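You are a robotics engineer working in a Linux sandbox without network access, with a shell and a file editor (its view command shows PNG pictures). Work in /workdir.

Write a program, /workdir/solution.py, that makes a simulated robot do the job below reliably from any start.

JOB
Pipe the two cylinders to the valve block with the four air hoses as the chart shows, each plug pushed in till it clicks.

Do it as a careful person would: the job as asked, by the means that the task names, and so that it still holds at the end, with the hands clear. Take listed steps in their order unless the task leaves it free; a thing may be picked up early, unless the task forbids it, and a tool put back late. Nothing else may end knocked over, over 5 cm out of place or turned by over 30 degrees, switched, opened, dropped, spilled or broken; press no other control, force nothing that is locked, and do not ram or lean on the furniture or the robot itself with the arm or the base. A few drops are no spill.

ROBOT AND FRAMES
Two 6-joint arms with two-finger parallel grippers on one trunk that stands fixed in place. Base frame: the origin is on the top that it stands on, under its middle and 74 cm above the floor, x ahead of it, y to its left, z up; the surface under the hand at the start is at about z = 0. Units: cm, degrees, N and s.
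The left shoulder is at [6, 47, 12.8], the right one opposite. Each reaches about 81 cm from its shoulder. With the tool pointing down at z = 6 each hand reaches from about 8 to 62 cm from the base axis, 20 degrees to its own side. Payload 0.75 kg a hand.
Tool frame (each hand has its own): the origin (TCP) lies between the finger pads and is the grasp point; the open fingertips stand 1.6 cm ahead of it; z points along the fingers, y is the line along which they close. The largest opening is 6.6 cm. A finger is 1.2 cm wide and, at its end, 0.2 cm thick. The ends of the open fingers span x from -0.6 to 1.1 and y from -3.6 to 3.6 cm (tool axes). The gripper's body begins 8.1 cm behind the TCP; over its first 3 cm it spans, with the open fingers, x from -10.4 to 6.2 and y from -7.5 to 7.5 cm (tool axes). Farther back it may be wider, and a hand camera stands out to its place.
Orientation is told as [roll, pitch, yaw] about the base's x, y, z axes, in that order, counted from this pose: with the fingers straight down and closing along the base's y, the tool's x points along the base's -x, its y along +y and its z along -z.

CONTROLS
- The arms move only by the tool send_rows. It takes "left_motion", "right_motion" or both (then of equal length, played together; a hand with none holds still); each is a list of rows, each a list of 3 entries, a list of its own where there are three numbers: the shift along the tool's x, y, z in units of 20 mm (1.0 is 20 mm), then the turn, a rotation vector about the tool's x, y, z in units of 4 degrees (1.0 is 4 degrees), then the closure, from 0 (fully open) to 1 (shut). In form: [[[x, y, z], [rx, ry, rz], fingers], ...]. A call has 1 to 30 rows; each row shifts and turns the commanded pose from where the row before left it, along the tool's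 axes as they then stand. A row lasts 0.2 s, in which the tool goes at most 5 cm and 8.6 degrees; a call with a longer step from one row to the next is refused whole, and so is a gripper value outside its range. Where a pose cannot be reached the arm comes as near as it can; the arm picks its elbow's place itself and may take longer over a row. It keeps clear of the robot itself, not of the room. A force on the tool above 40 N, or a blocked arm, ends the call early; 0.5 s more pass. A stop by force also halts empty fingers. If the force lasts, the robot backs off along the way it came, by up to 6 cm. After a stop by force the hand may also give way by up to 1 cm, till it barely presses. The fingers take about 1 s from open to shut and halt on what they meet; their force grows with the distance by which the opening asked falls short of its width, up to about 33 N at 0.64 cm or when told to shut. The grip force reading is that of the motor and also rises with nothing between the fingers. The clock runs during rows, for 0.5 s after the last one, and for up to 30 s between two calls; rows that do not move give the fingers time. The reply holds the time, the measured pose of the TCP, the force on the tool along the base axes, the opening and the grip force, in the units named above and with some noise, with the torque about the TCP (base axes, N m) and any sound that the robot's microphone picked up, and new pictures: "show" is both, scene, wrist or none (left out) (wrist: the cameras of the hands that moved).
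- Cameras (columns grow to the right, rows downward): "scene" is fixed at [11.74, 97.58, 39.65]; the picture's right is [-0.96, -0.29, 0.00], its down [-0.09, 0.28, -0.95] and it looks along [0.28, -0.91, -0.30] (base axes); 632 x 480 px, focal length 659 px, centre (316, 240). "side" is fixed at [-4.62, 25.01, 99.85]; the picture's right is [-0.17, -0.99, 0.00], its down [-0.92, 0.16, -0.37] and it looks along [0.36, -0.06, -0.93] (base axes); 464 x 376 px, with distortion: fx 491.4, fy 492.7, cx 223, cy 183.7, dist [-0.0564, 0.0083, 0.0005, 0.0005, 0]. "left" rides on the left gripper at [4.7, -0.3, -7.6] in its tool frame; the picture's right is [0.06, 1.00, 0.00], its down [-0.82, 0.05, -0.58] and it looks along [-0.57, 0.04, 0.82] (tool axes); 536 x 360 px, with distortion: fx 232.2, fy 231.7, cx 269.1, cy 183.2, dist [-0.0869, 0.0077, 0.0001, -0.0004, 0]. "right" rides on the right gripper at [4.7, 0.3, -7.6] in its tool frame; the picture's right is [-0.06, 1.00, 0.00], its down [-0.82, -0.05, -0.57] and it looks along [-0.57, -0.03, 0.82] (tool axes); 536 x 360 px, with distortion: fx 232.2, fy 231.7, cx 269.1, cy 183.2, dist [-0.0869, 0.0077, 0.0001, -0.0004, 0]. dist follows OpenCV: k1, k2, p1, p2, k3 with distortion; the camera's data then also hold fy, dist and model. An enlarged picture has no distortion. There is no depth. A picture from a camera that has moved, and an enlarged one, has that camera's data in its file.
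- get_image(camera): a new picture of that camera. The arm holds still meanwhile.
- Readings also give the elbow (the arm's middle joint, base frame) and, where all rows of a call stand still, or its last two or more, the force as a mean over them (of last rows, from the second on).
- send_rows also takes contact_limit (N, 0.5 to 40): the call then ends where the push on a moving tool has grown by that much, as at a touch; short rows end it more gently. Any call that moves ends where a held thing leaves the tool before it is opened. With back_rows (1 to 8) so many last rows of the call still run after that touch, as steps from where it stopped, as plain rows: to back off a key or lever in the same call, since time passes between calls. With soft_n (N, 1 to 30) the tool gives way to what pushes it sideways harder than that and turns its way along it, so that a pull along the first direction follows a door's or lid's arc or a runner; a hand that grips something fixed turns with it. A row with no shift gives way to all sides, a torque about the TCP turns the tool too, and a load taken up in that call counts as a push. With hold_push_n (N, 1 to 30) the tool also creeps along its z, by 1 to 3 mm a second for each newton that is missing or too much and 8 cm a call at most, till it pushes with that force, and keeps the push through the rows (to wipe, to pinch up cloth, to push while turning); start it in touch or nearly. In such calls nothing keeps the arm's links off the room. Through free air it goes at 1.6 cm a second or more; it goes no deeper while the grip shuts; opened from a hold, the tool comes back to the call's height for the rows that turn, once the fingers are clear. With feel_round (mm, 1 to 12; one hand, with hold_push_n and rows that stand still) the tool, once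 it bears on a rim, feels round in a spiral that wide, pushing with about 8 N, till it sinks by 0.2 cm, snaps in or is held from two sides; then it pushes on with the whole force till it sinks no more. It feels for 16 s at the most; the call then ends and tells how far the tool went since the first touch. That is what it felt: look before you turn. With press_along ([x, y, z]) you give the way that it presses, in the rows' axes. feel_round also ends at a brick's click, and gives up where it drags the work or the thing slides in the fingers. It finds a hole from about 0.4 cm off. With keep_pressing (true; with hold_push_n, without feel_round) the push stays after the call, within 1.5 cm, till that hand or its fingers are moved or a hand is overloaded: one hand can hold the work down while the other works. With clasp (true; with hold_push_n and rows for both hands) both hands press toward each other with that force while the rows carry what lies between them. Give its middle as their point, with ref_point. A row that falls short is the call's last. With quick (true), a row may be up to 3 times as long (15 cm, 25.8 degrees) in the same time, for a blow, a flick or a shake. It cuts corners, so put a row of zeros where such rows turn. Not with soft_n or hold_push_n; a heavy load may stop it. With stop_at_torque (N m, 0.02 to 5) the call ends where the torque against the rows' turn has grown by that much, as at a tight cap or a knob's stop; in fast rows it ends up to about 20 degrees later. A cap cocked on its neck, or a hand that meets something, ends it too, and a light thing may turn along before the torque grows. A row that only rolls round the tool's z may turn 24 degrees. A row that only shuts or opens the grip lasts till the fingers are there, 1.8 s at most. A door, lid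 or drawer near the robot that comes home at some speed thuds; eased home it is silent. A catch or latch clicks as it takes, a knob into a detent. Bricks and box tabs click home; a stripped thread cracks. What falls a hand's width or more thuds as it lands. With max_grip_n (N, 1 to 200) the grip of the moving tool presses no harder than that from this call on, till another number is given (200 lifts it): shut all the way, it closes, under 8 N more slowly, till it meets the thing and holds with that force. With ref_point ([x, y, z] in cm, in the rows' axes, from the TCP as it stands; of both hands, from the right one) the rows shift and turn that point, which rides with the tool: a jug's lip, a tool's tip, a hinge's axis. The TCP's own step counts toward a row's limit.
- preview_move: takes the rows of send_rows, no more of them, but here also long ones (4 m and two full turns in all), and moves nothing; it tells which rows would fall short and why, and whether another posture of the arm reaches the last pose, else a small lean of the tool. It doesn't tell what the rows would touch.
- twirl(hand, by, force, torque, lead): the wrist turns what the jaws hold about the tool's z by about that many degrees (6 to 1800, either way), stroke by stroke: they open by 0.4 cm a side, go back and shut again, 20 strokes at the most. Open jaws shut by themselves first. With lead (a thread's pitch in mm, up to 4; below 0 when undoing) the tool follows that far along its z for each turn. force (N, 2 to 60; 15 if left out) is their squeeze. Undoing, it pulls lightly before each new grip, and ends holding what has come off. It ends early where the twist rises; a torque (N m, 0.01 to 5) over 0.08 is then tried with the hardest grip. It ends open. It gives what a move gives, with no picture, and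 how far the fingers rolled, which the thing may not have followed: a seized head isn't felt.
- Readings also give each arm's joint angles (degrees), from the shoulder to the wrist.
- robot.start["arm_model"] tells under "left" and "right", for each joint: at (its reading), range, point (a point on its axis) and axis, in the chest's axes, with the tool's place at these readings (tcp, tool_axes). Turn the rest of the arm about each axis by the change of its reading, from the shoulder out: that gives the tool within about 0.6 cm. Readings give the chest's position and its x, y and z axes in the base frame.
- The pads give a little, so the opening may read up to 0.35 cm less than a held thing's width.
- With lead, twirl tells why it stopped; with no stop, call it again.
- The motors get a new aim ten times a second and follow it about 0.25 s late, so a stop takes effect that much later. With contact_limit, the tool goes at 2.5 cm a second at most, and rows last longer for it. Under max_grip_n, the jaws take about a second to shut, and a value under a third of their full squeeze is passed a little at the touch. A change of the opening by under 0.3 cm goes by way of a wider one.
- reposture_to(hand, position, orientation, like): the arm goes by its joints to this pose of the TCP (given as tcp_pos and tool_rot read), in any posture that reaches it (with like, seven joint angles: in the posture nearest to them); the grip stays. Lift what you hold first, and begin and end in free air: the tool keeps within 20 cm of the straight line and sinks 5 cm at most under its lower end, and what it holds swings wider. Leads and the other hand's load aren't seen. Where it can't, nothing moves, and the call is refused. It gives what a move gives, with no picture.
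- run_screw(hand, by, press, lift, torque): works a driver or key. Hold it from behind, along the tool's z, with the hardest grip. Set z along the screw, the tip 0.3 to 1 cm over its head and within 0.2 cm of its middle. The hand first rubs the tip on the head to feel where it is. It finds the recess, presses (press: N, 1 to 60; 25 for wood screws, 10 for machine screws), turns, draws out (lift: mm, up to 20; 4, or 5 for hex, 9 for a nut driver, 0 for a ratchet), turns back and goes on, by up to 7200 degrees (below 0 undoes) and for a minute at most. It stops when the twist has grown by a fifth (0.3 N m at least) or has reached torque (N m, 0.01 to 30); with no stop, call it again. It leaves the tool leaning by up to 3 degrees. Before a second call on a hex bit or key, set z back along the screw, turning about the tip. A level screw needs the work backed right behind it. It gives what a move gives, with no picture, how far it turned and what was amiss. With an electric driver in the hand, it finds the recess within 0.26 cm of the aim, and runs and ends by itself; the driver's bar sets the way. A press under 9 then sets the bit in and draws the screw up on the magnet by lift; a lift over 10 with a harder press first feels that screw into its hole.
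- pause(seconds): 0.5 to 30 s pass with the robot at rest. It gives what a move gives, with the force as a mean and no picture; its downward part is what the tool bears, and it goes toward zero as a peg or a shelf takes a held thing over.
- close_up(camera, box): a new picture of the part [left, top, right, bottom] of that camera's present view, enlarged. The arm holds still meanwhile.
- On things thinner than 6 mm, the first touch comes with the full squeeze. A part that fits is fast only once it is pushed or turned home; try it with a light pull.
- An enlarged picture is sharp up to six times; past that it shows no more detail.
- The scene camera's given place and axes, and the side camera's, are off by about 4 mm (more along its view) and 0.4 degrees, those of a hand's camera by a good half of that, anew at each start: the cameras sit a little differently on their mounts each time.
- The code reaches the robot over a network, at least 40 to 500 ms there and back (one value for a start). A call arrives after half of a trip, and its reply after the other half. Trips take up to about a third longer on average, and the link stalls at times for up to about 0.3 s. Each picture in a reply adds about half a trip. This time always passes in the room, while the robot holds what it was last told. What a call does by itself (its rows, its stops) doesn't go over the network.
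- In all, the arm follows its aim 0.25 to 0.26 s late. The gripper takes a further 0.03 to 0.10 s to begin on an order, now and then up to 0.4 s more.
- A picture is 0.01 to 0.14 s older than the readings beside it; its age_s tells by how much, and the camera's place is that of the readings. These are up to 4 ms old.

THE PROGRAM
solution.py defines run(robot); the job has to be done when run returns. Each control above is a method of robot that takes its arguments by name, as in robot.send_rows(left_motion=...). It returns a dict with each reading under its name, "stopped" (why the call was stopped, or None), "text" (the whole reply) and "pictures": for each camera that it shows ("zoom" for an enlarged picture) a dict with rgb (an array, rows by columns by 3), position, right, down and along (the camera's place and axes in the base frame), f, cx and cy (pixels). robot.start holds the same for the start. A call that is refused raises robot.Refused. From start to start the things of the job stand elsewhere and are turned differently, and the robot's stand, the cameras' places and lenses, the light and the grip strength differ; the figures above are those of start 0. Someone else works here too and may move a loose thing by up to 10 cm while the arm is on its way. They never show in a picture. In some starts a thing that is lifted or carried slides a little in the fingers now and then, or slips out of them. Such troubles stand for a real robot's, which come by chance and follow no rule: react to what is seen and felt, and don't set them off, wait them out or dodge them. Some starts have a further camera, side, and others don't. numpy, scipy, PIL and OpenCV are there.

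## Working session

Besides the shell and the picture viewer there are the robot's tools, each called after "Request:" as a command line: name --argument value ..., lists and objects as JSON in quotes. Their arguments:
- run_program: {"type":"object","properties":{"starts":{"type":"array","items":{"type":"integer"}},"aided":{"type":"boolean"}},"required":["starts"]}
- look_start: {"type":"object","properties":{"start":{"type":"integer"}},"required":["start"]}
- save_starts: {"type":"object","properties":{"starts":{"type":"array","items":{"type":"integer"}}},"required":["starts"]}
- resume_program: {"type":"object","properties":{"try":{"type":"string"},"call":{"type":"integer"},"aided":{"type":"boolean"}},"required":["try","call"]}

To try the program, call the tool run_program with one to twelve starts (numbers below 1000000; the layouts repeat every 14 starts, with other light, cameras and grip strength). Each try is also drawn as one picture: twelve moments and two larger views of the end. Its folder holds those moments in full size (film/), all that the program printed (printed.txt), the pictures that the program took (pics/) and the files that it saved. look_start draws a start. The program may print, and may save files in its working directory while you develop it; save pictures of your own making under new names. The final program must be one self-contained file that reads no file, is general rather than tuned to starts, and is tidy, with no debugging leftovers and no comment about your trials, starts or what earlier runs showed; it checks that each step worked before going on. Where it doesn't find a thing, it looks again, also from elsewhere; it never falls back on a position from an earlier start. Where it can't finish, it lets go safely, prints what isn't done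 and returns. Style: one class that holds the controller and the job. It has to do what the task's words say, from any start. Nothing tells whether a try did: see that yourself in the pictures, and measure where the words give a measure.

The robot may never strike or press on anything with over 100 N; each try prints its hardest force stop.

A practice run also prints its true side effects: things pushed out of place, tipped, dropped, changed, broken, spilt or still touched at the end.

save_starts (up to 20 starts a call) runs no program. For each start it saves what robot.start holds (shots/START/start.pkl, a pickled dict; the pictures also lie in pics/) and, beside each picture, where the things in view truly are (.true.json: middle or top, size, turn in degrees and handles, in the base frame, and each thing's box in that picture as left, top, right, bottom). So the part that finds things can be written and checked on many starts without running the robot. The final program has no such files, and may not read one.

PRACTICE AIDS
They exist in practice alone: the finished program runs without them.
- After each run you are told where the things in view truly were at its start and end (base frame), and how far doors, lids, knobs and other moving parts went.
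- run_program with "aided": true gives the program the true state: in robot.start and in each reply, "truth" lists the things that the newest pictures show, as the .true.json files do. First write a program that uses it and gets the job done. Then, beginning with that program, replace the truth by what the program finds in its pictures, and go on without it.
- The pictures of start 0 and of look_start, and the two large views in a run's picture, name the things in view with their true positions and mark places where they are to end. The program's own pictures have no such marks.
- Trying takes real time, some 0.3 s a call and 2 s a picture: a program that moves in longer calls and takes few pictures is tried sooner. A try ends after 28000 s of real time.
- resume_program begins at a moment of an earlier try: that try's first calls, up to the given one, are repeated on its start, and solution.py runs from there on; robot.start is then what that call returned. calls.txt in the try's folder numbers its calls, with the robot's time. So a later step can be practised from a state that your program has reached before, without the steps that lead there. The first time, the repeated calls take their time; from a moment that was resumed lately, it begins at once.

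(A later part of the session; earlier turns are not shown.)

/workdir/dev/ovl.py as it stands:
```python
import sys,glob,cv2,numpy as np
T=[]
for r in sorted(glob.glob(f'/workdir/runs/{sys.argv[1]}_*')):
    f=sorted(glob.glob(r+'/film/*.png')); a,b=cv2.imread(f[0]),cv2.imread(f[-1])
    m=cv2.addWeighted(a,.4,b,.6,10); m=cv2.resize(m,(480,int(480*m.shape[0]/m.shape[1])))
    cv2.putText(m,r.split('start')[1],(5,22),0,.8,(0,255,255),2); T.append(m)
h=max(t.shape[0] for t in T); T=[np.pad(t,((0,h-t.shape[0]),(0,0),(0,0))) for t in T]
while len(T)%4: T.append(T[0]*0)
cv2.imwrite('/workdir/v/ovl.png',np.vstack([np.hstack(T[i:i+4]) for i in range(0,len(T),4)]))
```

View /workdir/v/ovl.png

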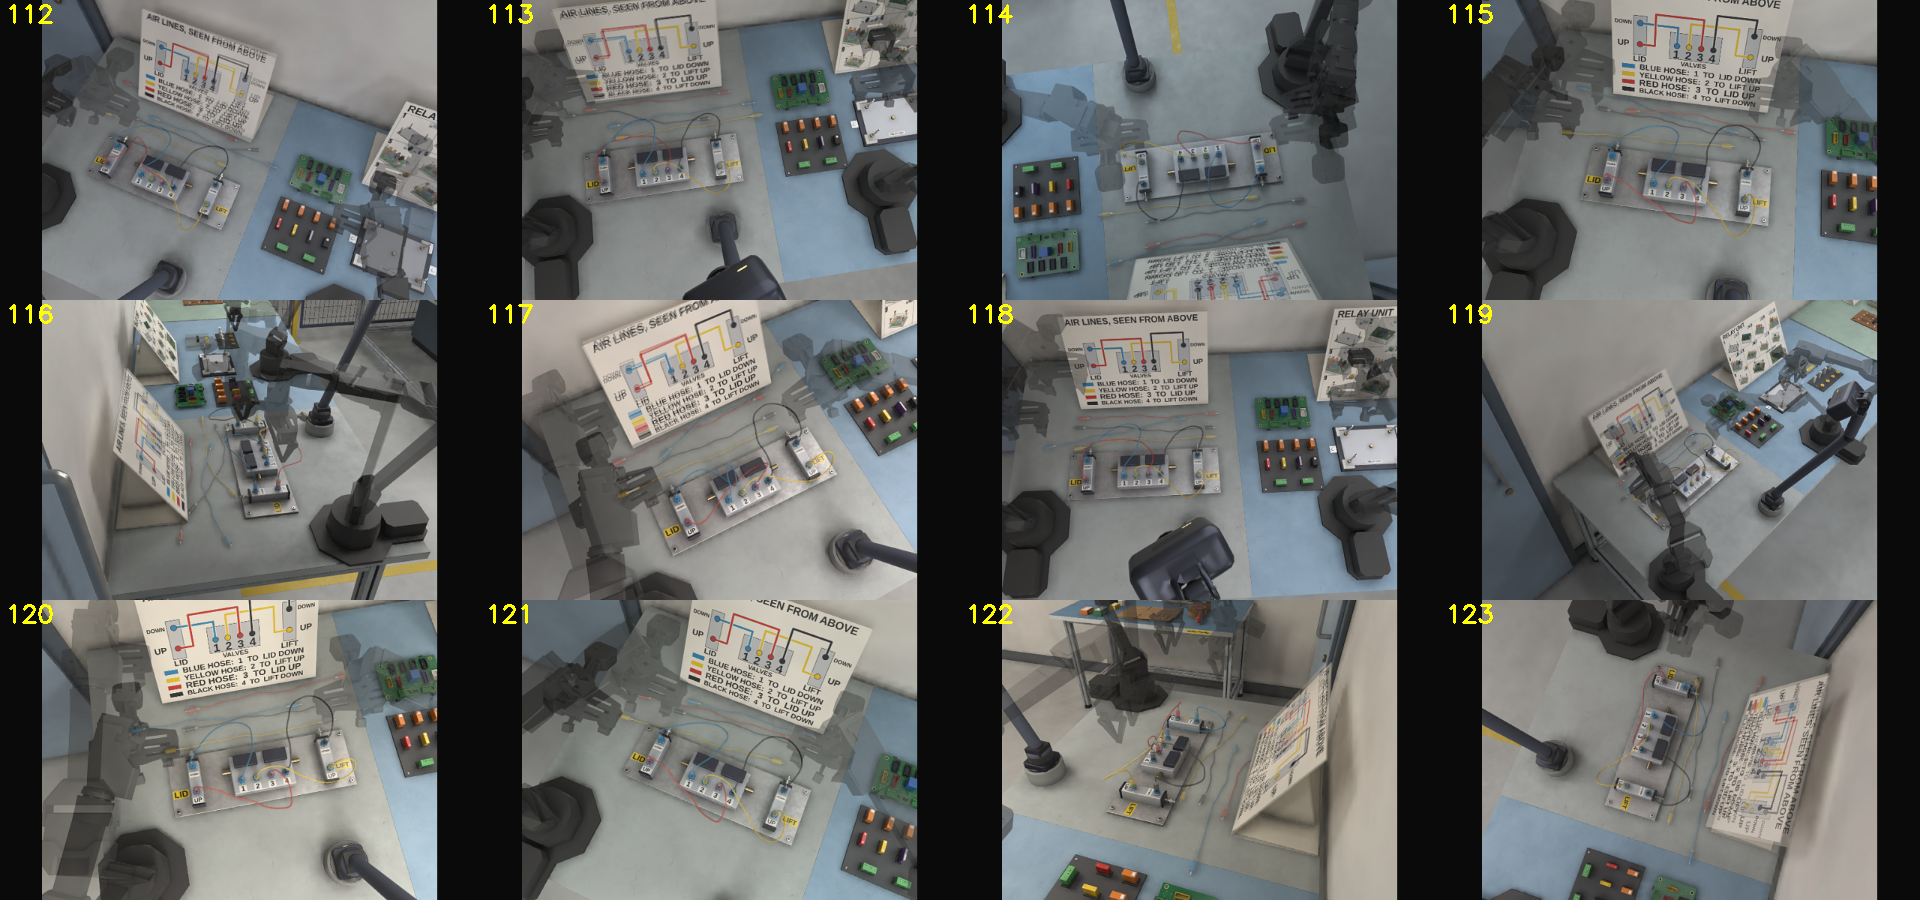

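Request:
run_program --starts '[124,125,126,127,128,129,130,131,132,133,134,135]'

```text
start 124: the program ran to its end; ended at 427 s after 356 calls; force stops 0; side effects: none; picture: runs/054_start124/film.png
truly, at the start (base frame, cm): blue air hose middle [38.4, 15.0, 0.3]; blue hose plug middle [38.5, 36.0, 0.6], turned 180.0 degrees; blue hose plug middle [38.5, -6.0, 0.6], turned 0.0 degrees; yellow air hose middle [29.7, 7.4, 0.3]; yellow hose plug middle [30.9, 28.3, 0.6], turned -4.0 degrees; yellow hose plug middle [28.3, -13.6, 0.6], turned 176.0 degrees; red air hose middle [41.8, 15.0, 0.3]; red hose plug middle [41.7, 36.0, 0.6], turned 0.0 degrees; red hose plug middle [41.7, -6.0, 0.6], turned 180.0 degrees; black air hose middle [34.4, 21.0, 0.3]; black hose plug middle [32.5, 41.9, 0.7], turned -175.0 degrees; black hose plug middle [36.4, 0.1, 0.7], turned 5.0 degrees; leaflet middle [52.2, -63.0, 13.3], turned -90.0 degrees; plug-in relay middle [26.8, -37.2, 2.0], turned -90.0 degrees; main board middle [38.8, -30.0, 2.5], turned -90.0 degrees; relay unit chassis middle [25.3, -56.0, 4.1], turned -90.0 degrees
truly, at the end (base frame, cm): blue air hose middle [27.0, 22.1, 9.1]; blue hose plug middle [18.3, 20.3, 5.9], turned -31.0 degrees; blue hose plug middle [24.0, 31.5, 5.9], turned 23.0 degrees; yellow air hose middle [14.8, 4.5, 11.8]; yellow hose plug middle [18.3, 16.7, 5.9], turned -17.0 degrees; yellow hose plug middle [17.6, -1.6, 5.9], turned 31.0 degrees; red air hose middle [21.1, 18.2, 10.1]; red hose plug middle [17.5, 31.4, 5.9], turned 22.0 degrees; red hose plug middle [18.3, 13.1, 5.9], turned 165.0 degrees; black air hose middle [27.4, 3.0, 7.1]; black hose plug middle [23.9, -1.6, 5.9], turned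 -32.0 degrees; black hose plug middle [18.3, 9.6, 5.9], turned 111.0 degrees; plug-in relay middle [26.8, -37.2, 2.0], turned -90.0 degrees; power converter middle [20.8, -37.2, 1.8], turned -90.0 degrees; plug-in relay middle [26.8, -32.4, 2.0], turned -90.0 degrees; logic card middle [20.8, -32.4, 2.3], turned -90.0 degrees

start 125: the program ran to its end; ended at 468 s after 370 calls; force stops 0; side effects: none; picture: runs/054_start125/film.png
truly, at the start (base frame, cm): blue air hose middle [43.4, 15.0, 0.3]; blue hose plug middle [43.2, 35.9, 0.6], turned -175.0 degrees; blue hose plug middle [43.5, -6.0, 0.6], turned 1.0 degrees; yellow air hose middle [36.5, 13.3, 0.3]; yellow hose plug middle [36.3, 34.2, 0.6], turned 0.0 degrees; yellow hose plug middle [36.6, -7.7, 0.6], turned -180.0 degrees; red air hose middle [41.1, 26.9, 0.4]; red hose plug middle [40.8, 47.7, 0.6], turned -172.0 degrees; red hose plug middle [41.0, 6.2, 0.6], turned 7.0 degrees; black air hose middle [40.0, 15.0, 0.3]; black hose plug middle [40.0, 36.0, 0.7], turned -180.0 degrees; black hose plug middle [40.0, -6.0, 0.7], turned 1.0 degrees; plug-in relay middle [31.8, -37.2, 2.0], turned -90.0 degrees; relay unit chassis middle [30.3, -56.0, 4.1], turned -90.0 degrees; plug-in relay middle [31.8, -32.4, 2.0], turned -90.0 degrees; main board middle [43.8, -30.0, 2.5], turned -90.0 degrees
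truly, at the end (base frame, cm): blue air hose middle [32.2, 22.0, 8.5]; blue hose plug middle [23.3, 20.3, 5.9], turned -32.0 degrees; blue hose plug middle [29.0, 31.5, 5.9], turned 55.0 degrees; yellow air hose middle [19.7, 3.9, 8.9]; yellow hose plug middle [23.3, 16.7, 5.9], turned -20.0 degrees; yellow hose plug middle [22.5, -1.6, 5.9], turned 79.0 degrees; red air hose middle [19.4, 17.6, 8.0]; red hose plug middle [22.5, 31.4, 5.9], turned -107.0 degrees; red hose plug middle [23.2, 13.1, 5.9], turned 148.0 degrees; black air hose middle [32.6, 4.1, 10.5]; black hose plug middle [28.9, -1.6, 5.9], turned -19.0 degrees; black hose plug middle [23.2, 9.6, 5.9], turned 103.0 degrees; power converter middle [25.8, -37.2, 1.8], turned -90.0 degrees; logic card middle [25.8, -32.4, 2.3], turned -90.0 degrees; plug-in relay middle [31.8, -37.2, 2.0], turned -90.0 degrees; terminal plug middle [19.8, -34.0, 1.7], turned -90.0 degrees

start 126: the program ran to its end; ended at 559 s after 429 calls; force stops 0; side effects: none; picture: runs/054_start126/film.png
truly, at the start (base frame, cm): blue air hose middle [42.7, 6.4, 0.3]; blue hose plug middle [43.2, 27.4, 0.6], turned 179.0 degrees; blue hose plug middle [42.2, -14.6, 0.6], turned 0.0 degrees; yellow air hose middle [38.1, 21.1, 0.3]; yellow hose plug middle [39.2, 42.0, 0.6], turned -4.0 degrees; yellow hose plug middle [36.8, 0.2, 0.6], turned 177.0 degrees; red air hose middle [48.9, 21.5, 0.4]; red hose plug middle [51.7, 42.2, 0.7], turned -12.0 degrees; red hose plug middle [46.3, 0.8, 0.6], turned 175.0 degrees; black air hose middle [41.3, 12.6, 0.5]; black hose plug middle [40.8, 33.6, 0.6], turned -180.0 degrees; black hose plug middle [45.4, -7.7, 0.6], turned 19.0 degrees; plug-in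 relay middle [31.8, -22.8, 2.0], turned -90.0 degrees; red fuse middle [25.8, -22.8, 1.9], turned -90.0 degrees; terminal plug middle [19.8, -26.0, 1.7], turned -90.0 degrees; plug-in relay middle [31.8, -27.6, 2.0], turned -90.0 degrees
truly, at the end (base frame, cm): blue air hose middle [31.6, 21.7, 10.0]; blue hose plug middle [23.3, 20.3, 5.9], turned -21.0 degrees; blue hose plug middle [29.0, 31.5, 5.9], turned 19.0 degrees; yellow air hose middle [19.6, 4.3, 8.6]; yellow hose plug middle [23.3, 16.7, 5.9], turned 1.0 degrees; yellow hose plug middle [22.4, -1.5, 5.8], turned 82.0 degrees; red air hose middle [18.9, 19.6, 9.3]; red hose plug middle [22.6, 31.5, 5.9], turned -64.0 degrees; red hose plug middle [23.2, 13.1, 5.9], turned -6.0 degrees; black air hose middle [32.7, 3.5, 10.0]; black hose plug middle [28.9, -1.6, 5.8], turned -4.0 degrees; black hose plug middle [23.3, 9.5, 5.9], turned 70.0 degrees; power converter middle [25.8, -37.2, 1.8], turned -90.0 degrees; plug-in relay middle [31.8, -37.2, 2.0], turned -90.0 degrees; logic card middle [25.8, -32.4, 2.3], turned -90.0 degrees; terminal plug middle [19.8, -34.0, 1.7], turned -90.0 degrees

start 127: the program ran to its end; ended at 543 s after 389 calls; force stops 1, the hardest at 40 N; side effects: none; picture: runs/054_start127/film.png
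truly, at the start (base frame, cm): blue air hose middle [36.3, 7.5, 0.4]; blue hose plug middle [35.4, 28.4, 0.6], turned 0.0 degrees; blue hose plug middle [36.6, -13.5, 0.6], turned 180.0 degrees; yellow air hose middle [32.0, 5.7, 0.3]; yellow hose plug middle [31.3, 26.7, 0.6], turned 2.0 degrees; yellow hose plug middle [32.4, -15.3, 0.6], turned -179.0 degrees; red air hose middle [41.6, 14.4, 0.3]; red hose plug middle [41.7, 35.4, 0.6], turned 0.0 degrees; red hose plug middle [41.4, -6.5, 0.6], turned 180.0 degrees; black air hose middle [37.3, 21.3, 0.3]; black hose plug middle [40.5, 41.7, 0.7], turned 179.0 degrees; black hose plug middle [33.6, 0.9, 0.7], turned 178.0 degrees; plug-in relay middle [26.8, -22.8, 2.0], turned -90.0 degrees; air line chart middle [53.2, 15.0, 13.3], turned -90.0 degrees; red fuse middle [20.8, -22.8, 1.9], turned -90.0 degrees; plug-in relay middle [26.8, -27.6, 2.0], turned -90.0 degrees
truly, at the end (base frame, cm): blue air hose middle [26.4, 21.5, 11.4]; blue hose plug middle [18.3, 20.3, 5.9], turned -30.0 degrees; blue hose plug middle [24.0, 31.5, 5.9], turned 48.0 degrees; yellow air hose middle [14.2, 5.1, 11.5]; yellow hose plug middle [18.3, 16.8, 5.9], turned -20.0 degrees; yellow hose plug middle [17.5, -1.6, 5.9], turned -8.0 degrees; red air hose middle [23.8, 21.6, 11.2]; red hose plug middle [17.5, 31.4, 5.9], turned 26.0 degrees; red hose plug middle [18.2, 13.1, 5.9], turned 162.0 degrees; black air hose middle [27.4, 2.9, 6.2]; black hose plug middle [23.9, -1.6, 5.9], turned -40.0 degrees; black hose plug middle [18.3, 9.7, 5.9], turned 109.0 degrees; plug-in relay middle [26.8, -37.2, 2.0], turned -90.0 degrees; power converter middle [20.8, -37.2, 1.8], turned -90.0 degrees; plug-in relay middle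 [26.8, -32.4, 2.0], turned -90.0 degrees; logic card middle [20.8, -32.4, 2.3], turned -90.0 degrees
At 269 s: stopped in row 1 (left hand): the force on the tool passed its limit at 40 N (the readings are from after the stop); the commanded pose is now the measured one

start 128: the program ran to its end; ended at 495 s after 356 calls; force stops 0; side effects: none; picture: runs/054_start128/film.png
truly, at the start (base frame, cm): blue air hose middle [51.5, 8.7, 0.4]; blue hose plug middle [48.3, 29.4, 0.6], turned -167.0 degrees; blue hose plug middle [53.8, -12.1, 0.6], turned 7.0 degrees; yellow air hose middle [40.9, 7.4, 0.3]; yellow hose plug middle [41.3, 28.4, 0.6], turned -1.0 degrees; yellow hose plug middle [40.4, -13.6, 0.6], turned 179.0 degrees; red air hose middle [50.7, 19.4, 0.3]; red hose plug middle [50.1, 40.2, 0.6], turned 6.0 degrees; red hose plug middle [50.6, -1.4, 0.6], turned -171.0 degrees; black air hose middle [43.9, 20.4, 0.3]; black hose plug middle [43.7, 41.4, 0.7], turned -179.0 degrees; black hose plug middle [44.2, -0.5, 0.7], turned 1.0 degrees; red fuse middle [30.8, -22.8, 1.9], turned -90.0 degrees; plug-in relay middle [36.8, -22.8, 2.0], turned -90.0 degrees; terminal plug middle [24.8, -26.0, 1.7], turned -90.0 degrees; yellow fuse middle [30.8, -27.6, 1.9], turned -90.0 degrees
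truly, at the end (base frame, cm): blue air hose middle [36.8, 21.8, 8.3]; blue hose plug middle [28.3, 20.3, 5.9], turned -34.0 degrees; blue hose plug middle [34.0, 31.5, 5.9], turned 32.0 degrees; yellow air hose middle [29.2, 3.2, 9.2]; yellow hose plug middle [28.3, 16.7, 5.9], turned -15.0 degrees; yellow hose plug middle [27.5, -1.6, 5.9], turned 105.0 degrees; red air hose middle [24.3, 17.8, 8.2]; red hose plug middle [27.5, 31.4, 5.9], turned -108.0 degrees; red hose plug middle [28.3, 13.1, 5.9], turned 148.0 degrees; black air hose middle [37.9, 4.5, 9.6]; black hose plug middle [33.9, -1.5, 5.8], turned -26.0 degrees; black hose plug middle [28.3, 9.6, 5.8], turned 128.0 degrees; terminal plug middle [24.8, -34.0, 1.7], turned -90.0 degrees; power converter middle [30.8, -37.2, 1.8], turned -90.0 degrees; logic card middle [30.8, -32.4, 2.3], turned -90.0 degrees; plug-in relay middle [36.8, -37.2, 2.0], turned -90.0 degrees

start 129: the program ran to its end; ended at 429 s after 331 calls; force stops 0; side effects: none; picture: runs/054_start129/film.png
truly, at the start (base frame, cm): blue air hose middle [45.2, 23.9, 0.3]; blue hose plug middle [48.9, 44.6, 0.6], turned 170.0 degrees; blue hose plug middle [41.8, 3.2, 0.6], turned -9.0 degrees; yellow air hose middle [36.4, 24.7, 0.3]; yellow hose plug middle [35.2, 45.6, 0.6], turned 3.0 degrees; yellow hose plug middle [37.3, 3.7, 0.6], turned -177.0 degrees; red air hose middle [44.5, 9.0, 0.4]; red hose plug middle [43.8, 30.0, 0.7], turned -159.0 degrees; red hose plug middle [43.7, -11.9, 0.6], turned -4.0 degrees; black air hose middle [41.8, 16.9, 0.3]; black hose plug middle [43.4, 37.8, 0.7], turned 175.0 degrees; black hose plug middle [40.4, -4.1, 0.7], turned -3.0 degrees; plug-in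 relay middle [31.8, -37.2, 2.0], turned -90.0 degrees; relay unit chassis middle [30.3, -56.0, 4.1], turned -90.0 degrees; plug-in relay middle [31.8, -32.4, 2.0], turned -90.0 degrees; power converter middle [25.8, -37.2, 1.8], turned -90.0 degrees
truly, at the end (base frame, cm): blue air hose middle [32.3, 22.3, 9.2]; blue hose plug middle [23.3, 20.3, 5.9], turned -32.0 degrees; blue hose plug middle [29.0, 31.5, 5.9], turned 56.0 degrees; yellow air hose middle [21.0, 3.2, 8.5]; yellow hose plug middle [23.3, 16.7, 5.9], turned -15.0 degrees; yellow hose plug middle [22.5, -1.5, 5.8], turned 96.0 degrees; red air hose middle [19.7, 18.3, 7.9]; red hose plug middle [22.6, 31.5, 5.9], turned 38.0 degrees; red hose plug middle [23.3, 13.1, 5.9], turned -6.0 degrees; black air hose middle [32.6, 4.3, 10.5]; black hose plug middle [28.9, -1.5, 5.8], turned -27.0 degrees; black hose plug middle [23.2, 9.6, 5.9], turned 120.0 degrees; power converter middle [25.8, -37.2, 1.8], turned -90.0 degrees; plug-in relay middle [31.8, -37.2, 2.0], turned -90.0 degrees; logic card middle [25.8, -32.4, 2.3], turned -90.0 degrees; terminal plug middle [19.8, -34.0, 1.7], turned -90.0 degrees

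start 130: the program ran to its end; ended at 1075 s after 704 calls; force stops 0; side effects: none; picture: runs/054_start130/film.png
truly, at the start (base frame, cm): blue air hose middle [41.7, 24.6, 0.5]; blue hose plug middle [38.7, 45.0, 0.7], turned 14.0 degrees; blue hose plug middle [38.8, 4.2, 0.7], turned 168.0 degrees; yellow air hose middle [39.7, 7.8, 0.4]; yellow hose plug middle [34.8, 27.7, 0.6], turned 25.0 degrees; yellow hose plug middle [40.5, -13.1, 0.6], turned -179.0 degrees; red air hose middle [47.7, 21.3, 0.4]; red hose plug middle [50.6, 42.0, 0.7], turned 176.0 degrees; red hose plug middle [45.5, 0.6, 0.6], turned -5.0 degrees; black air hose middle [38.0, 13.6, 0.4]; black hose plug middle [46.9, 32.2, 0.7], turned 147.0 degrees; black hose plug middle [36.0, -6.7, 0.6], turned 7.0 degrees; plug-in relay middle [31.8, -37.2, 2.0], turned -90.0 degrees; relay unit chassis middle [30.3, -56.0, 4.1], turned -90.0 degrees; plug-in relay middle [31.8, -32.4, 2.0], turned -90.0 degrees; main board middle [43.8, -30.0, 2.5], turned -90.0 degrees
truly, at the end (base frame, cm): blue air hose middle [32.1, 24.1, 7.2]; blue hose plug middle [23.3, 20.3, 5.9], turned -176.0 degrees; blue hose plug middle [29.0, 31.6, 5.9], turned -55.0 degrees; yellow air hose middle [19.0, 4.4, 9.0]; yellow hose plug middle [23.3, 16.7, 5.9], turned -22.0 degrees; yellow hose plug middle [22.5, -1.5, 5.9], turned 65.0 degrees; red air hose middle [17.8, 20.0, 10.1]; red hose plug middle [22.5, 31.4, 5.9], turned 81.0 degrees; red hose plug middle [23.2, 13.1, 5.9], turned -18.0 degrees; black air hose middle [31.9, 4.8, 6.1]; black hose plug middle [28.9, -1.5, 5.9], turned 156.0 degrees; black hose plug middle [23.3, 9.5, 5.9], turned -90.0 degrees;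 power converter middle [25.8, -37.2, 1.8], turned -90.0 degrees; logic card middle [25.8, -32.4, 2.3], turned -90.0 degrees; plug-in relay middle [31.8, -37.2, 2.0], turned -90.0 degrees; terminal plug middle [19.8, -34.0, 1.7], turned -90.0 degrees
At 239 s: the fingers are blocked on their way down
At 314 s: another hose was taken along
At 500 s: the plug did not click into 4
At 651 s: the plug has slipped in the fingers
At 828 s: the plug has slipped in the fingers

start 131: the program ran to its end; ended at 762 s after 556 calls; force stops 0; side effects: none; picture: runs/054_start131/film.png
truly, at the start (base frame, cm): blue air hose middle [47.0, 8.8, 0.4]; blue hose plug middle [42.5, 29.0, 0.6], turned -158.0 degrees; blue hose plug middle [52.3, -11.0, 0.7], turned 14.0 degrees; yellow air hose middle [36.9, 22.0, 0.3]; yellow hose plug middle [37.1, 43.0, 0.6], turned -1.0 degrees; yellow hose plug middle [36.5, 1.1, 0.6], turned 179.0 degrees; red air hose middle [46.2, 20.1, 0.3]; red hose plug middle [45.8, 41.0, 0.6], turned 2.0 degrees; red hose plug middle [46.4, -0.8, 0.6], turned -179.0 degrees; black air hose middle [40.4, 20.5, 0.3]; black hose plug middle [40.6, 41.5, 0.7], turned 179.0 degrees; black hose plug middle [40.1, -0.5, 0.7], turned -1.0 degrees; plug-in relay middle [31.8, -22.8, 2.0], turned -90.0 degrees; red fuse middle [25.8, -22.8, 1.9], turned -90.0 degrees; plug-in relay middle [31.8, -27.6, 2.0], turned -90.0 degrees; terminal plug middle [19.8, -26.0, 1.7], turned -90.0 degrees
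truly, at the end (base frame, cm): blue air hose middle [28.7, 22.4, 8.2]; blue hose plug middle [29.0, 31.5, 5.9], turned 21.0 degrees; blue hose plug middle [23.3, 20.3, 5.9], turned -52.0 degrees; yellow air hose middle [19.5, 4.1, 9.2]; yellow hose plug middle [23.3, 16.7, 5.9], turned -16.0 degrees; yellow hose plug middle [22.5, -1.6, 5.8], turned 67.0 degrees; red air hose middle [18.4, 17.9, 8.9]; red hose plug middle [22.5, 31.4, 5.9], turned -115.0 degrees; red hose plug middle [23.2, 13.2, 5.9], turned 135.0 degrees; black air hose middle [32.7, 3.5, 10.1]; black hose plug middle [28.9, -1.6, 5.9], turned -43.0 degrees; power converter middle [25.8, -37.2, 1.8], turned -90.0 degrees; logic card middle [25.8, -32.4, 2.3], turned -90.0 degrees; plug-in relay middle [31.8, -37.2, 2.0], turned -90.0 degrees; terminal plug middle [19.8, -34.0, 1.7], turned -90.0 degrees; plug-in relay middle [31.8, -32.4, 2.0], turned -90.0 degrees
At 162 s: the plug is not held well
At 375 s: the fingers are blocked on their way down
At 392 s: the fingers are blocked on their way down
At 495 s: another hose was taken along

start 132: the program ran to its end; ended at 640 s after 450 calls; force stops 0; side effects: none; picture: runs/054_start132/film.png
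truly, at the start (base frame, cm): blue air hose middle [34.4, 24.4, 0.4]; blue hose plug middle [30.4, 45.0, 0.6], turned -168.0 degrees; blue hose plug middle [38.2, 3.8, 0.6], turned 6.0 degrees; yellow air hose middle [31.4, 15.0, 0.3]; yellow hose plug middle [29.4, 35.8, 0.6], turned 12.0 degrees; yellow hose plug middle [31.5, -6.0, 0.6], turned -180.0 degrees; red air hose middle [39.9, 14.1, 0.3]; red hose plug middle [40.0, 35.1, 0.6], turned 0.0 degrees; red hose plug middle [39.7, -6.9, 0.6], turned 180.0 degrees; black air hose middle [35.4, 15.2, 0.3]; black hose plug middle [36.7, 36.1, 0.6], turned 178.0 degrees; black hose plug middle [34.7, -5.7, 0.6], turned -1.0 degrees; leaflet middle [52.2, -63.0, 13.3], turned -90.0 degrees; plug-in relay middle [26.8, -37.2, 2.0], turned -90.0 degrees; main board middle [38.8, -30.0, 2.5], turned -90.0 degrees; relay unit chassis middle [25.3, -56.0, 4.1], turned -90.0 degrees
truly, at the end (base frame, cm): blue air hose middle [25.9, 21.5, 11.9]; blue hose plug middle [18.3, 20.3, 5.9], turned -20.0 degrees; blue hose plug middle [24.0, 31.5, 5.9], turned 22.0 degrees; yellow air hose middle [14.7, 5.4, 11.5]; yellow hose plug middle [18.3, 16.8, 5.9], turned -20.0 degrees; yellow hose plug middle [17.5, -1.5, 5.8], turned 14.0 degrees; red air hose middle [23.5, 21.4, 9.9]; red hose plug middle [17.6, 31.4, 5.9], turned 19.0 degrees; red hose plug middle [18.3, 13.2, 5.8], turned 150.0 degrees; black air hose middle [27.2, 3.0, 6.4]; black hose plug middle [23.9, -1.5, 5.8], turned -39.0 degrees; black hose plug middle [18.3, 9.6, 5.8], turned 109.0 degrees; plug-in relay middle [26.8, -37.2, 2.0], turned -90.0 degrees; power converter middle [20.8, -37.2, 1.8], turned -90.0 degrees; plug-in relay middle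 [26.8, -32.4, 2.0], turned -90.0 degrees; logic card middle [20.8, -32.4, 2.3], turned -90.0 degrees
At 150 s: another hose was taken along
At 293 s: the plug sits too awkwardly in the fingers
At 432 s: the fingers are blocked on their way down

start 133: the program ran to its end; ended at 636 s after 387 calls; force stops 0; side effects: none; picture: runs/054_start133/film.png
truly, at the start (base frame, cm): blue air hose middle [48.4, 15.0, 0.3]; blue hose plug middle [48.5, 36.0, 0.6], turned 180.0 degrees; blue hose plug middle [48.5, -6.0, 0.6], turned 0.0 degrees; yellow air hose middle [41.0, 15.4, 0.3]; yellow hose plug middle [41.0, 36.4, 0.6], turned 0.0 degrees; yellow hose plug middle [40.8, -5.6, 0.6], turned 180.0 degrees; red air hose middle [51.8, 15.0, 0.3]; red hose plug middle [51.7, 36.0, 0.6], turned 0.0 degrees; red hose plug middle [51.7, -6.0, 0.6], turned 180.0 degrees; black air hose middle [45.0, 19.3, 0.3]; black hose plug middle [44.8, 40.3, 0.7], turned -180.0 degrees; black hose plug middle [45.1, -1.7, 0.7], turned 0.0 degrees; red fuse middle [30.8, -22.8, 1.9], turned -90.0 degrees; plug-in relay middle [36.8, -22.8, 2.0], turned -90.0 degrees; terminal plug middle [24.8, -26.0, 1.7], turned -90.0 degrees; yellow fuse middle [30.8, -27.6, 1.9], turned -90.0 degrees
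truly, at the end (base frame, cm): blue air hose middle [37.2, 22.0, 10.2]; blue hose plug middle [28.3, 20.3, 5.9], turned -22.0 degrees; blue hose plug middle [34.0, 31.5, 5.9], turned 37.0 degrees; yellow air hose middle [25.0, 4.0, 8.3]; yellow hose plug middle [28.3, 16.8, 5.8], turned -21.0 degrees; yellow hose plug middle [27.4, -1.5, 5.9], turned 107.0 degrees; red air hose middle [33.4, 24.0, 10.8]; red hose plug middle [27.6, 31.5, 5.9], turned -102.0 degrees; red hose plug middle [28.3, 13.1, 5.9], turned 148.0 degrees; black air hose middle [37.7, 3.9, 10.0]; black hose plug middle [33.8, -1.5, 5.9], turned -33.0 degrees; black hose plug middle [28.3, 9.6, 5.8], turned 107.0 degrees; power converter middle [30.8, -37.2, 1.8], turned -90.0 degrees; terminal plug middle [24.8, -34.0, 1.7], turned -90.0 degrees; logic card middle [30.8, -32.4, 2.3], turned -90.0 degrees; plug-in relay middle [36.8, -37.2, 2.0], turned -90.0 degrees

start 134: the program ran to its end; ended at 636 s after 380 calls; force stops 0; side effects: none; picture: runs/054_start134/film.png
truly, at the start (base frame, cm): blue air hose middle [41.9, 23.6, 0.3]; blue hose plug middle [42.3, 44.6, 0.6], turned 179.0 degrees; blue hose plug middle [41.7, 2.6, 0.6], turned -1.0 degrees; yellow air hose middle [35.5, 15.7, 0.3]; yellow hose plug middle [35.1, 36.7, 0.6], turned 1.0 degrees; yellow hose plug middle [35.7, -5.3, 0.6], turned -179.0 degrees; red air hose middle [46.6, 8.8, 0.3]; red hose plug middle [45.2, 29.7, 0.6], turned 4.0 degrees; red hose plug middle [47.8, -12.1, 0.6], turned -177.0 degrees; black air hose middle [40.4, 10.0, 0.3]; black hose plug middle [40.0, 31.0, 0.7], turned -179.0 degrees; black hose plug middle [40.7, -10.9, 0.7], turned 1.0 degrees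; plug-in relay middle [31.8, -22.8, 2.0], turned -90.0 degrees; red fuse middle [25.8, -22.8, 1.9], turned -90.0 degrees; terminal plug middle [19.8, -26.0, 1.7], turned -90.0 degrees; plug-in relay middle [31.8, -27.6, 2.0], turned -90.0 degrees
truly, at the end (base frame, cm): blue air hose middle [31.7, 21.9, 8.4]; blue hose plug middle [23.2, 20.3, 5.9], turned -24.0 degrees; blue hose plug middle [29.0, 31.5, 5.9], turned 34.0 degrees; yellow air hose middle [19.0, 4.3, 9.1]; yellow hose plug middle [23.3, 16.7, 5.9], turned -17.0 degrees; yellow hose plug middle [22.4, -1.5, 5.9], turned 80.0 degrees; red air hose middle [19.0, 18.2, 8.0]; red hose plug middle [22.6, 31.5, 5.9], turned -107.0 degrees; red hose plug middle [23.2, 13.1, 5.9], turned 127.0 degrees; black air hose middle [32.6, 3.3, 9.4]; black hose plug middle [28.9, -1.6, 5.9], turned -25.0 degrees; black hose plug middle [23.3, 9.6, 5.8], turned 74.0 degrees; power converter middle [25.8, -37.2, 1.8], turned -90.0 degrees; logic card middle [25.8, -32.4, 2.3], turned -90.0 degrees; plug-in relay middle [31.8, -37.2, 2.0], turned -90.0 degrees; terminal plug middle [19.8, -34.0, 1.7], turned -90.0 degrees
At 284 s: another hose was taken along

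start 135: the program ran to its end; ended at 875 s after 539 calls; force stops 0; side effects: none; picture: runs/054_start135/film.png
truly, at the start (base frame, cm): blue air hose middle [51.1, 8.7, 0.3]; blue hose plug middle [48.7, 29.5, 0.6], turned -173.0 degrees; blue hose plug middle [53.6, -12.1, 0.6], turned 6.0 degrees; yellow air hose middle [39.5, 23.5, 0.3]; yellow hose plug middle [37.3, 44.3, 0.6], turned 6.0 degrees; yellow hose plug middle [41.6, 2.6, 0.6], turned -174.0 degrees; red air hose middle [47.7, 21.9, 0.3]; red hose plug middle [44.8, 42.7, 0.6], turned -171.0 degrees; red hose plug middle [49.1, 1.0, 0.6], turned -1.0 degrees; black air hose middle [47.1, 11.2, 0.3]; black hose plug middle [44.4, 32.0, 0.7], turned -173.0 degrees; black hose plug middle [49.9, -9.6, 0.7], turned 8.0 degrees; relay unit chassis middle [35.3, -56.0, 4.1], turned -90.0 degrees; long spacer middle [29.9, -74.8, 2.5], turned 90.0 degrees; leaflet middle [62.2, -63.0, 13.3], turned -90.0 degrees; long spacer middle [29.9, -79.6, 2.5], turned 90.0 degrees
truly, at the end (base frame, cm): blue air hose middle [36.5, 21.5, 7.9]; blue hose plug middle [28.3, 20.3, 5.9], turned -21.0 degrees; blue hose plug middle [33.9, 31.5, 5.9], turned 36.0 degrees; yellow air hose middle [25.2, 3.8, 8.6]; yellow hose plug middle [28.3, 16.7, 5.9], turned -23.0 degrees; yellow hose plug middle [27.5, -1.5, 5.8], turned 126.0 degrees; red air hose middle [33.6, 23.0, 9.2]; red hose plug middle [27.6, 31.6, 5.9], turned -91.0 degrees; red hose plug middle [28.3, 13.1, 5.9], turned 156.0 degrees; black air hose middle [37.6, 3.4, 9.1]; black hose plug middle [33.9, -1.5, 5.8], turned -42.0 degrees; black hose plug middle [28.3, 9.5, 5.8], turned 95.0 degrees; terminal plug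 middle [24.8, -34.0, 1.7], turned -90.0 degrees; power converter middle [30.8, -37.2, 1.8], turned -90.0 degrees; logic card middle [30.8, -32.4, 2.3], turned -90.0 degrees; plug-in relay middle [36.8, -37.2, 2.0], turned -90.0 degrees
At 369 s: another hose was taken along
```

```bash
cd /workdir; python dev/ovl.py 054; tail -42 runs/054_start131/calls.txt | cut -c1-150; ls runs/054_start131/pics | grep png | tail -14; grep -n -B14 -A8 -i "stopp" runs/054_start127/calls.txt | cut -c1-200 | head -60
```

```text
515 702.8 s send_rows
516 703.6 s send_rows
517 704.4 s send_rows
518 705.1 s send_rows
519 706.1 s send_rows
520 707.3 s send_rows
521 707.4 s close_up
522 714.4 s send_rows
523 714.4 s close_up
524 716.2 s send_rows
525 716.2 s close_up
526 717.4 s send_rows
527 717.4 s close_up
528 718.5 s send_rows
529 719.3 s send_rows
530 720.1 s send_rows
531 733.6 s send_rows
532 734.4 s send_rows
533 735.1 s send_rows
534 735.9 s send_rows
535 736.7 s send_rows
536 737.7 s send_rows
537 738.9 s send_rows
538 740.3 s send_rows
539 743.6 s send_rows
540 743.7 s close_up
541 745.7 s send_rows
542 745.8 s close_up
543 747.7 s send_rows
544 747.8 s close_up
545 749.0 s send_rows
546 749.0 s close_up
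547 750.2 s send_rows
548 750.3 s close_up
549 752.4 s send_rows
550 752.5 s close_up
551 754.3 s send_rows
552 754.3 s close_up
553 756.1 s send_rows
554 756.2 s close_up
555 757.1 s send_rows
556 761.5 s send_rows
560_zoom.png
562_zoom.png
569_zoom.png
572_zoom.png
574_zoom.png
576_zoom.png
589_zoom.png
591_zoom.png
593_zoom.png
595_zoom.png
597_zoom.png
600_zoom.png
602_zoom.png
604_zoom.png
```

View /workdir/runs/054_start131/film.png

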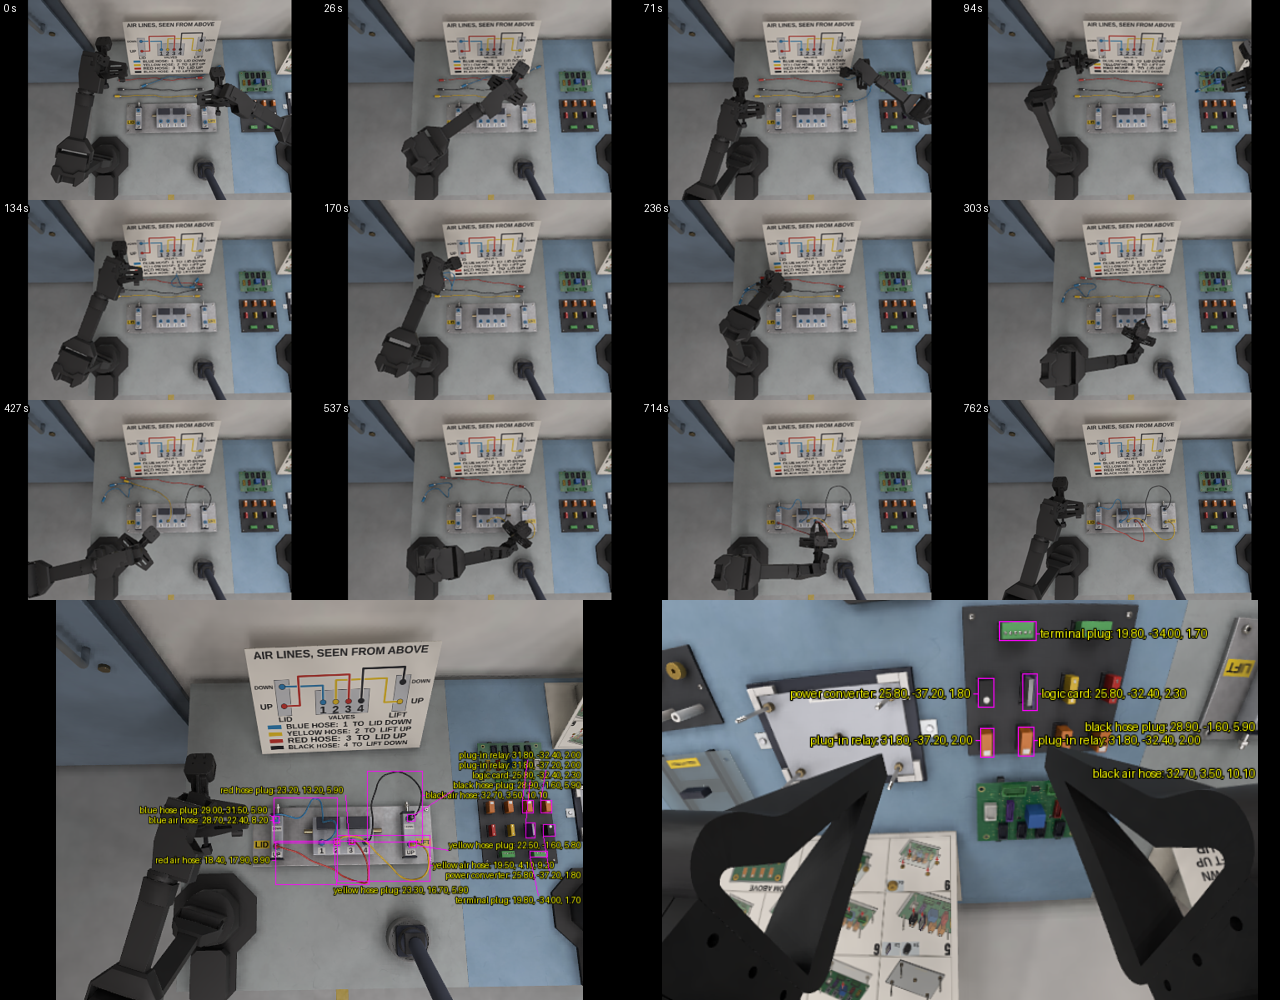

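```bash
cd /workdir; python - <<'E'
import cv2,numpy as np
T=[cv2.resize(cv2.imread(f'runs/054_start131/pics/{k}_zoom.png'),(480,322)) for k in (589,591,593,595,597,600,602,604)]
cv2.imwrite('v/p131.png',np.vstack([np.hstack(T[:4]),np.hstack(T[4:])]))
E
awk '$2>245 && $2<285' runs/054_start127/calls.txt | cut -c1-200; ls runs/054_start127/film; ls runs/054_start127/pics | grep png | tr '\n' ' '
```

```text
175 245.8 s send_rows
176 246.7 s send_rows
177 247.5 s send_rows
178 248.4 s send_rows
179 249.3 s send_rows
180 250.3 s send_rows
181 251.2 s send_rows
182 252.1 s send_rows
183 253.3 s send_rows
184 253.5 s close_up
185 254.8 s send_rows
186 255.9 s send_rows
187 256.8 s send_rows
188 257.8 s send_rows
189 258.7 s send_rows
190 259.6 s send_rows
191 260.5 s send_rows
192 260.7 s close_up
193 262.4 s send_rows
194 263.4 s send_rows
195 264.2 s send_rows
196 265.1 s send_rows
197 265.4 s close_up
198 266.6 s send_rows
199 267.5 s send_rows
200 268.7 s send_rows
201 269.7 s send_rows
202 276.7 s send_rows
203 278.5 s send_rows
204 280.1 s send_rows
205 281.2 s send_rows
00_0s.png
01_22s.png
02_45s.png
03_81s.png
04_103s.png
05_129s.png
06_167s.png
07_209s.png
08_277s.png
09_366s.png
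10_451s.png
11_543s.png
000_left.png 000_right.png 000_scene.png 000_side.png 004_left.png 006_left.png 008_left.png 011_left.png 014_left.png 016_left.png 019_left.png 021_zoom.png 023_zoom.png 026_left.png 029_left.png 031_left.png 034_left.png 036_left.png 037_zoom.png 040_zoom.png 048_zoom.png 054_zoom.png 056_zoom.png 058_zoom.png 072_left.png 074_left.png 075_zoom.png 086_left.png 087_zoom.png 090_zoom.png 098_zoom.png 100_zoom.png 103_zoom.png 106_zoom.png 108_zoom.png 110_zoom.png 130_left.png 132_left.png 134_left.png 135_zoom.png 138_zoom.png 145_zoom.png 150_zoom.png 153_zoom.png 155_zoom.png 175_left.png 177_left.png 178_zoom.png 180_zoom.png 189_zoom.png 191_zoom.png 194_zoom.png 196_zoom.png 215_zoom.png 224_zoom.png 229_zoom.png 240_left.png 242_left.png 244_zoom.png 246_zoom.png 253_zoom.png 255_zoom.png 258_zoom.png 260_zoom.png 272_left.png 274_left.png 276_left.png 277_zoom.png 279_zoom.png 286_zoom.png 291_zoom.png 293_zoom.png 295_zoom.png 310_left.png 312_left.png 313_zoom.png 315_zoom.png 323_zoom.png 325_zoom.png 327_zoom.png 329_zoom.png 345_left.png 347_left.png 348_zoom.png 350_zoom.png 358_zoom.png 362_zoom.png 364_zoom.png 366_zoom.png 384_left.png 386_left.png 389_left.png 390_zoom.png 392_zoom.png 399_zoom.png 402_zoom.png 404_zoom.png 406_zoom.png 417_zoom.png 419_zoom.png 421_zoom.png 423_zoom.png 425_zoom.png 427_zoom.png 429_zoom.png 431_zoom.png 
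```

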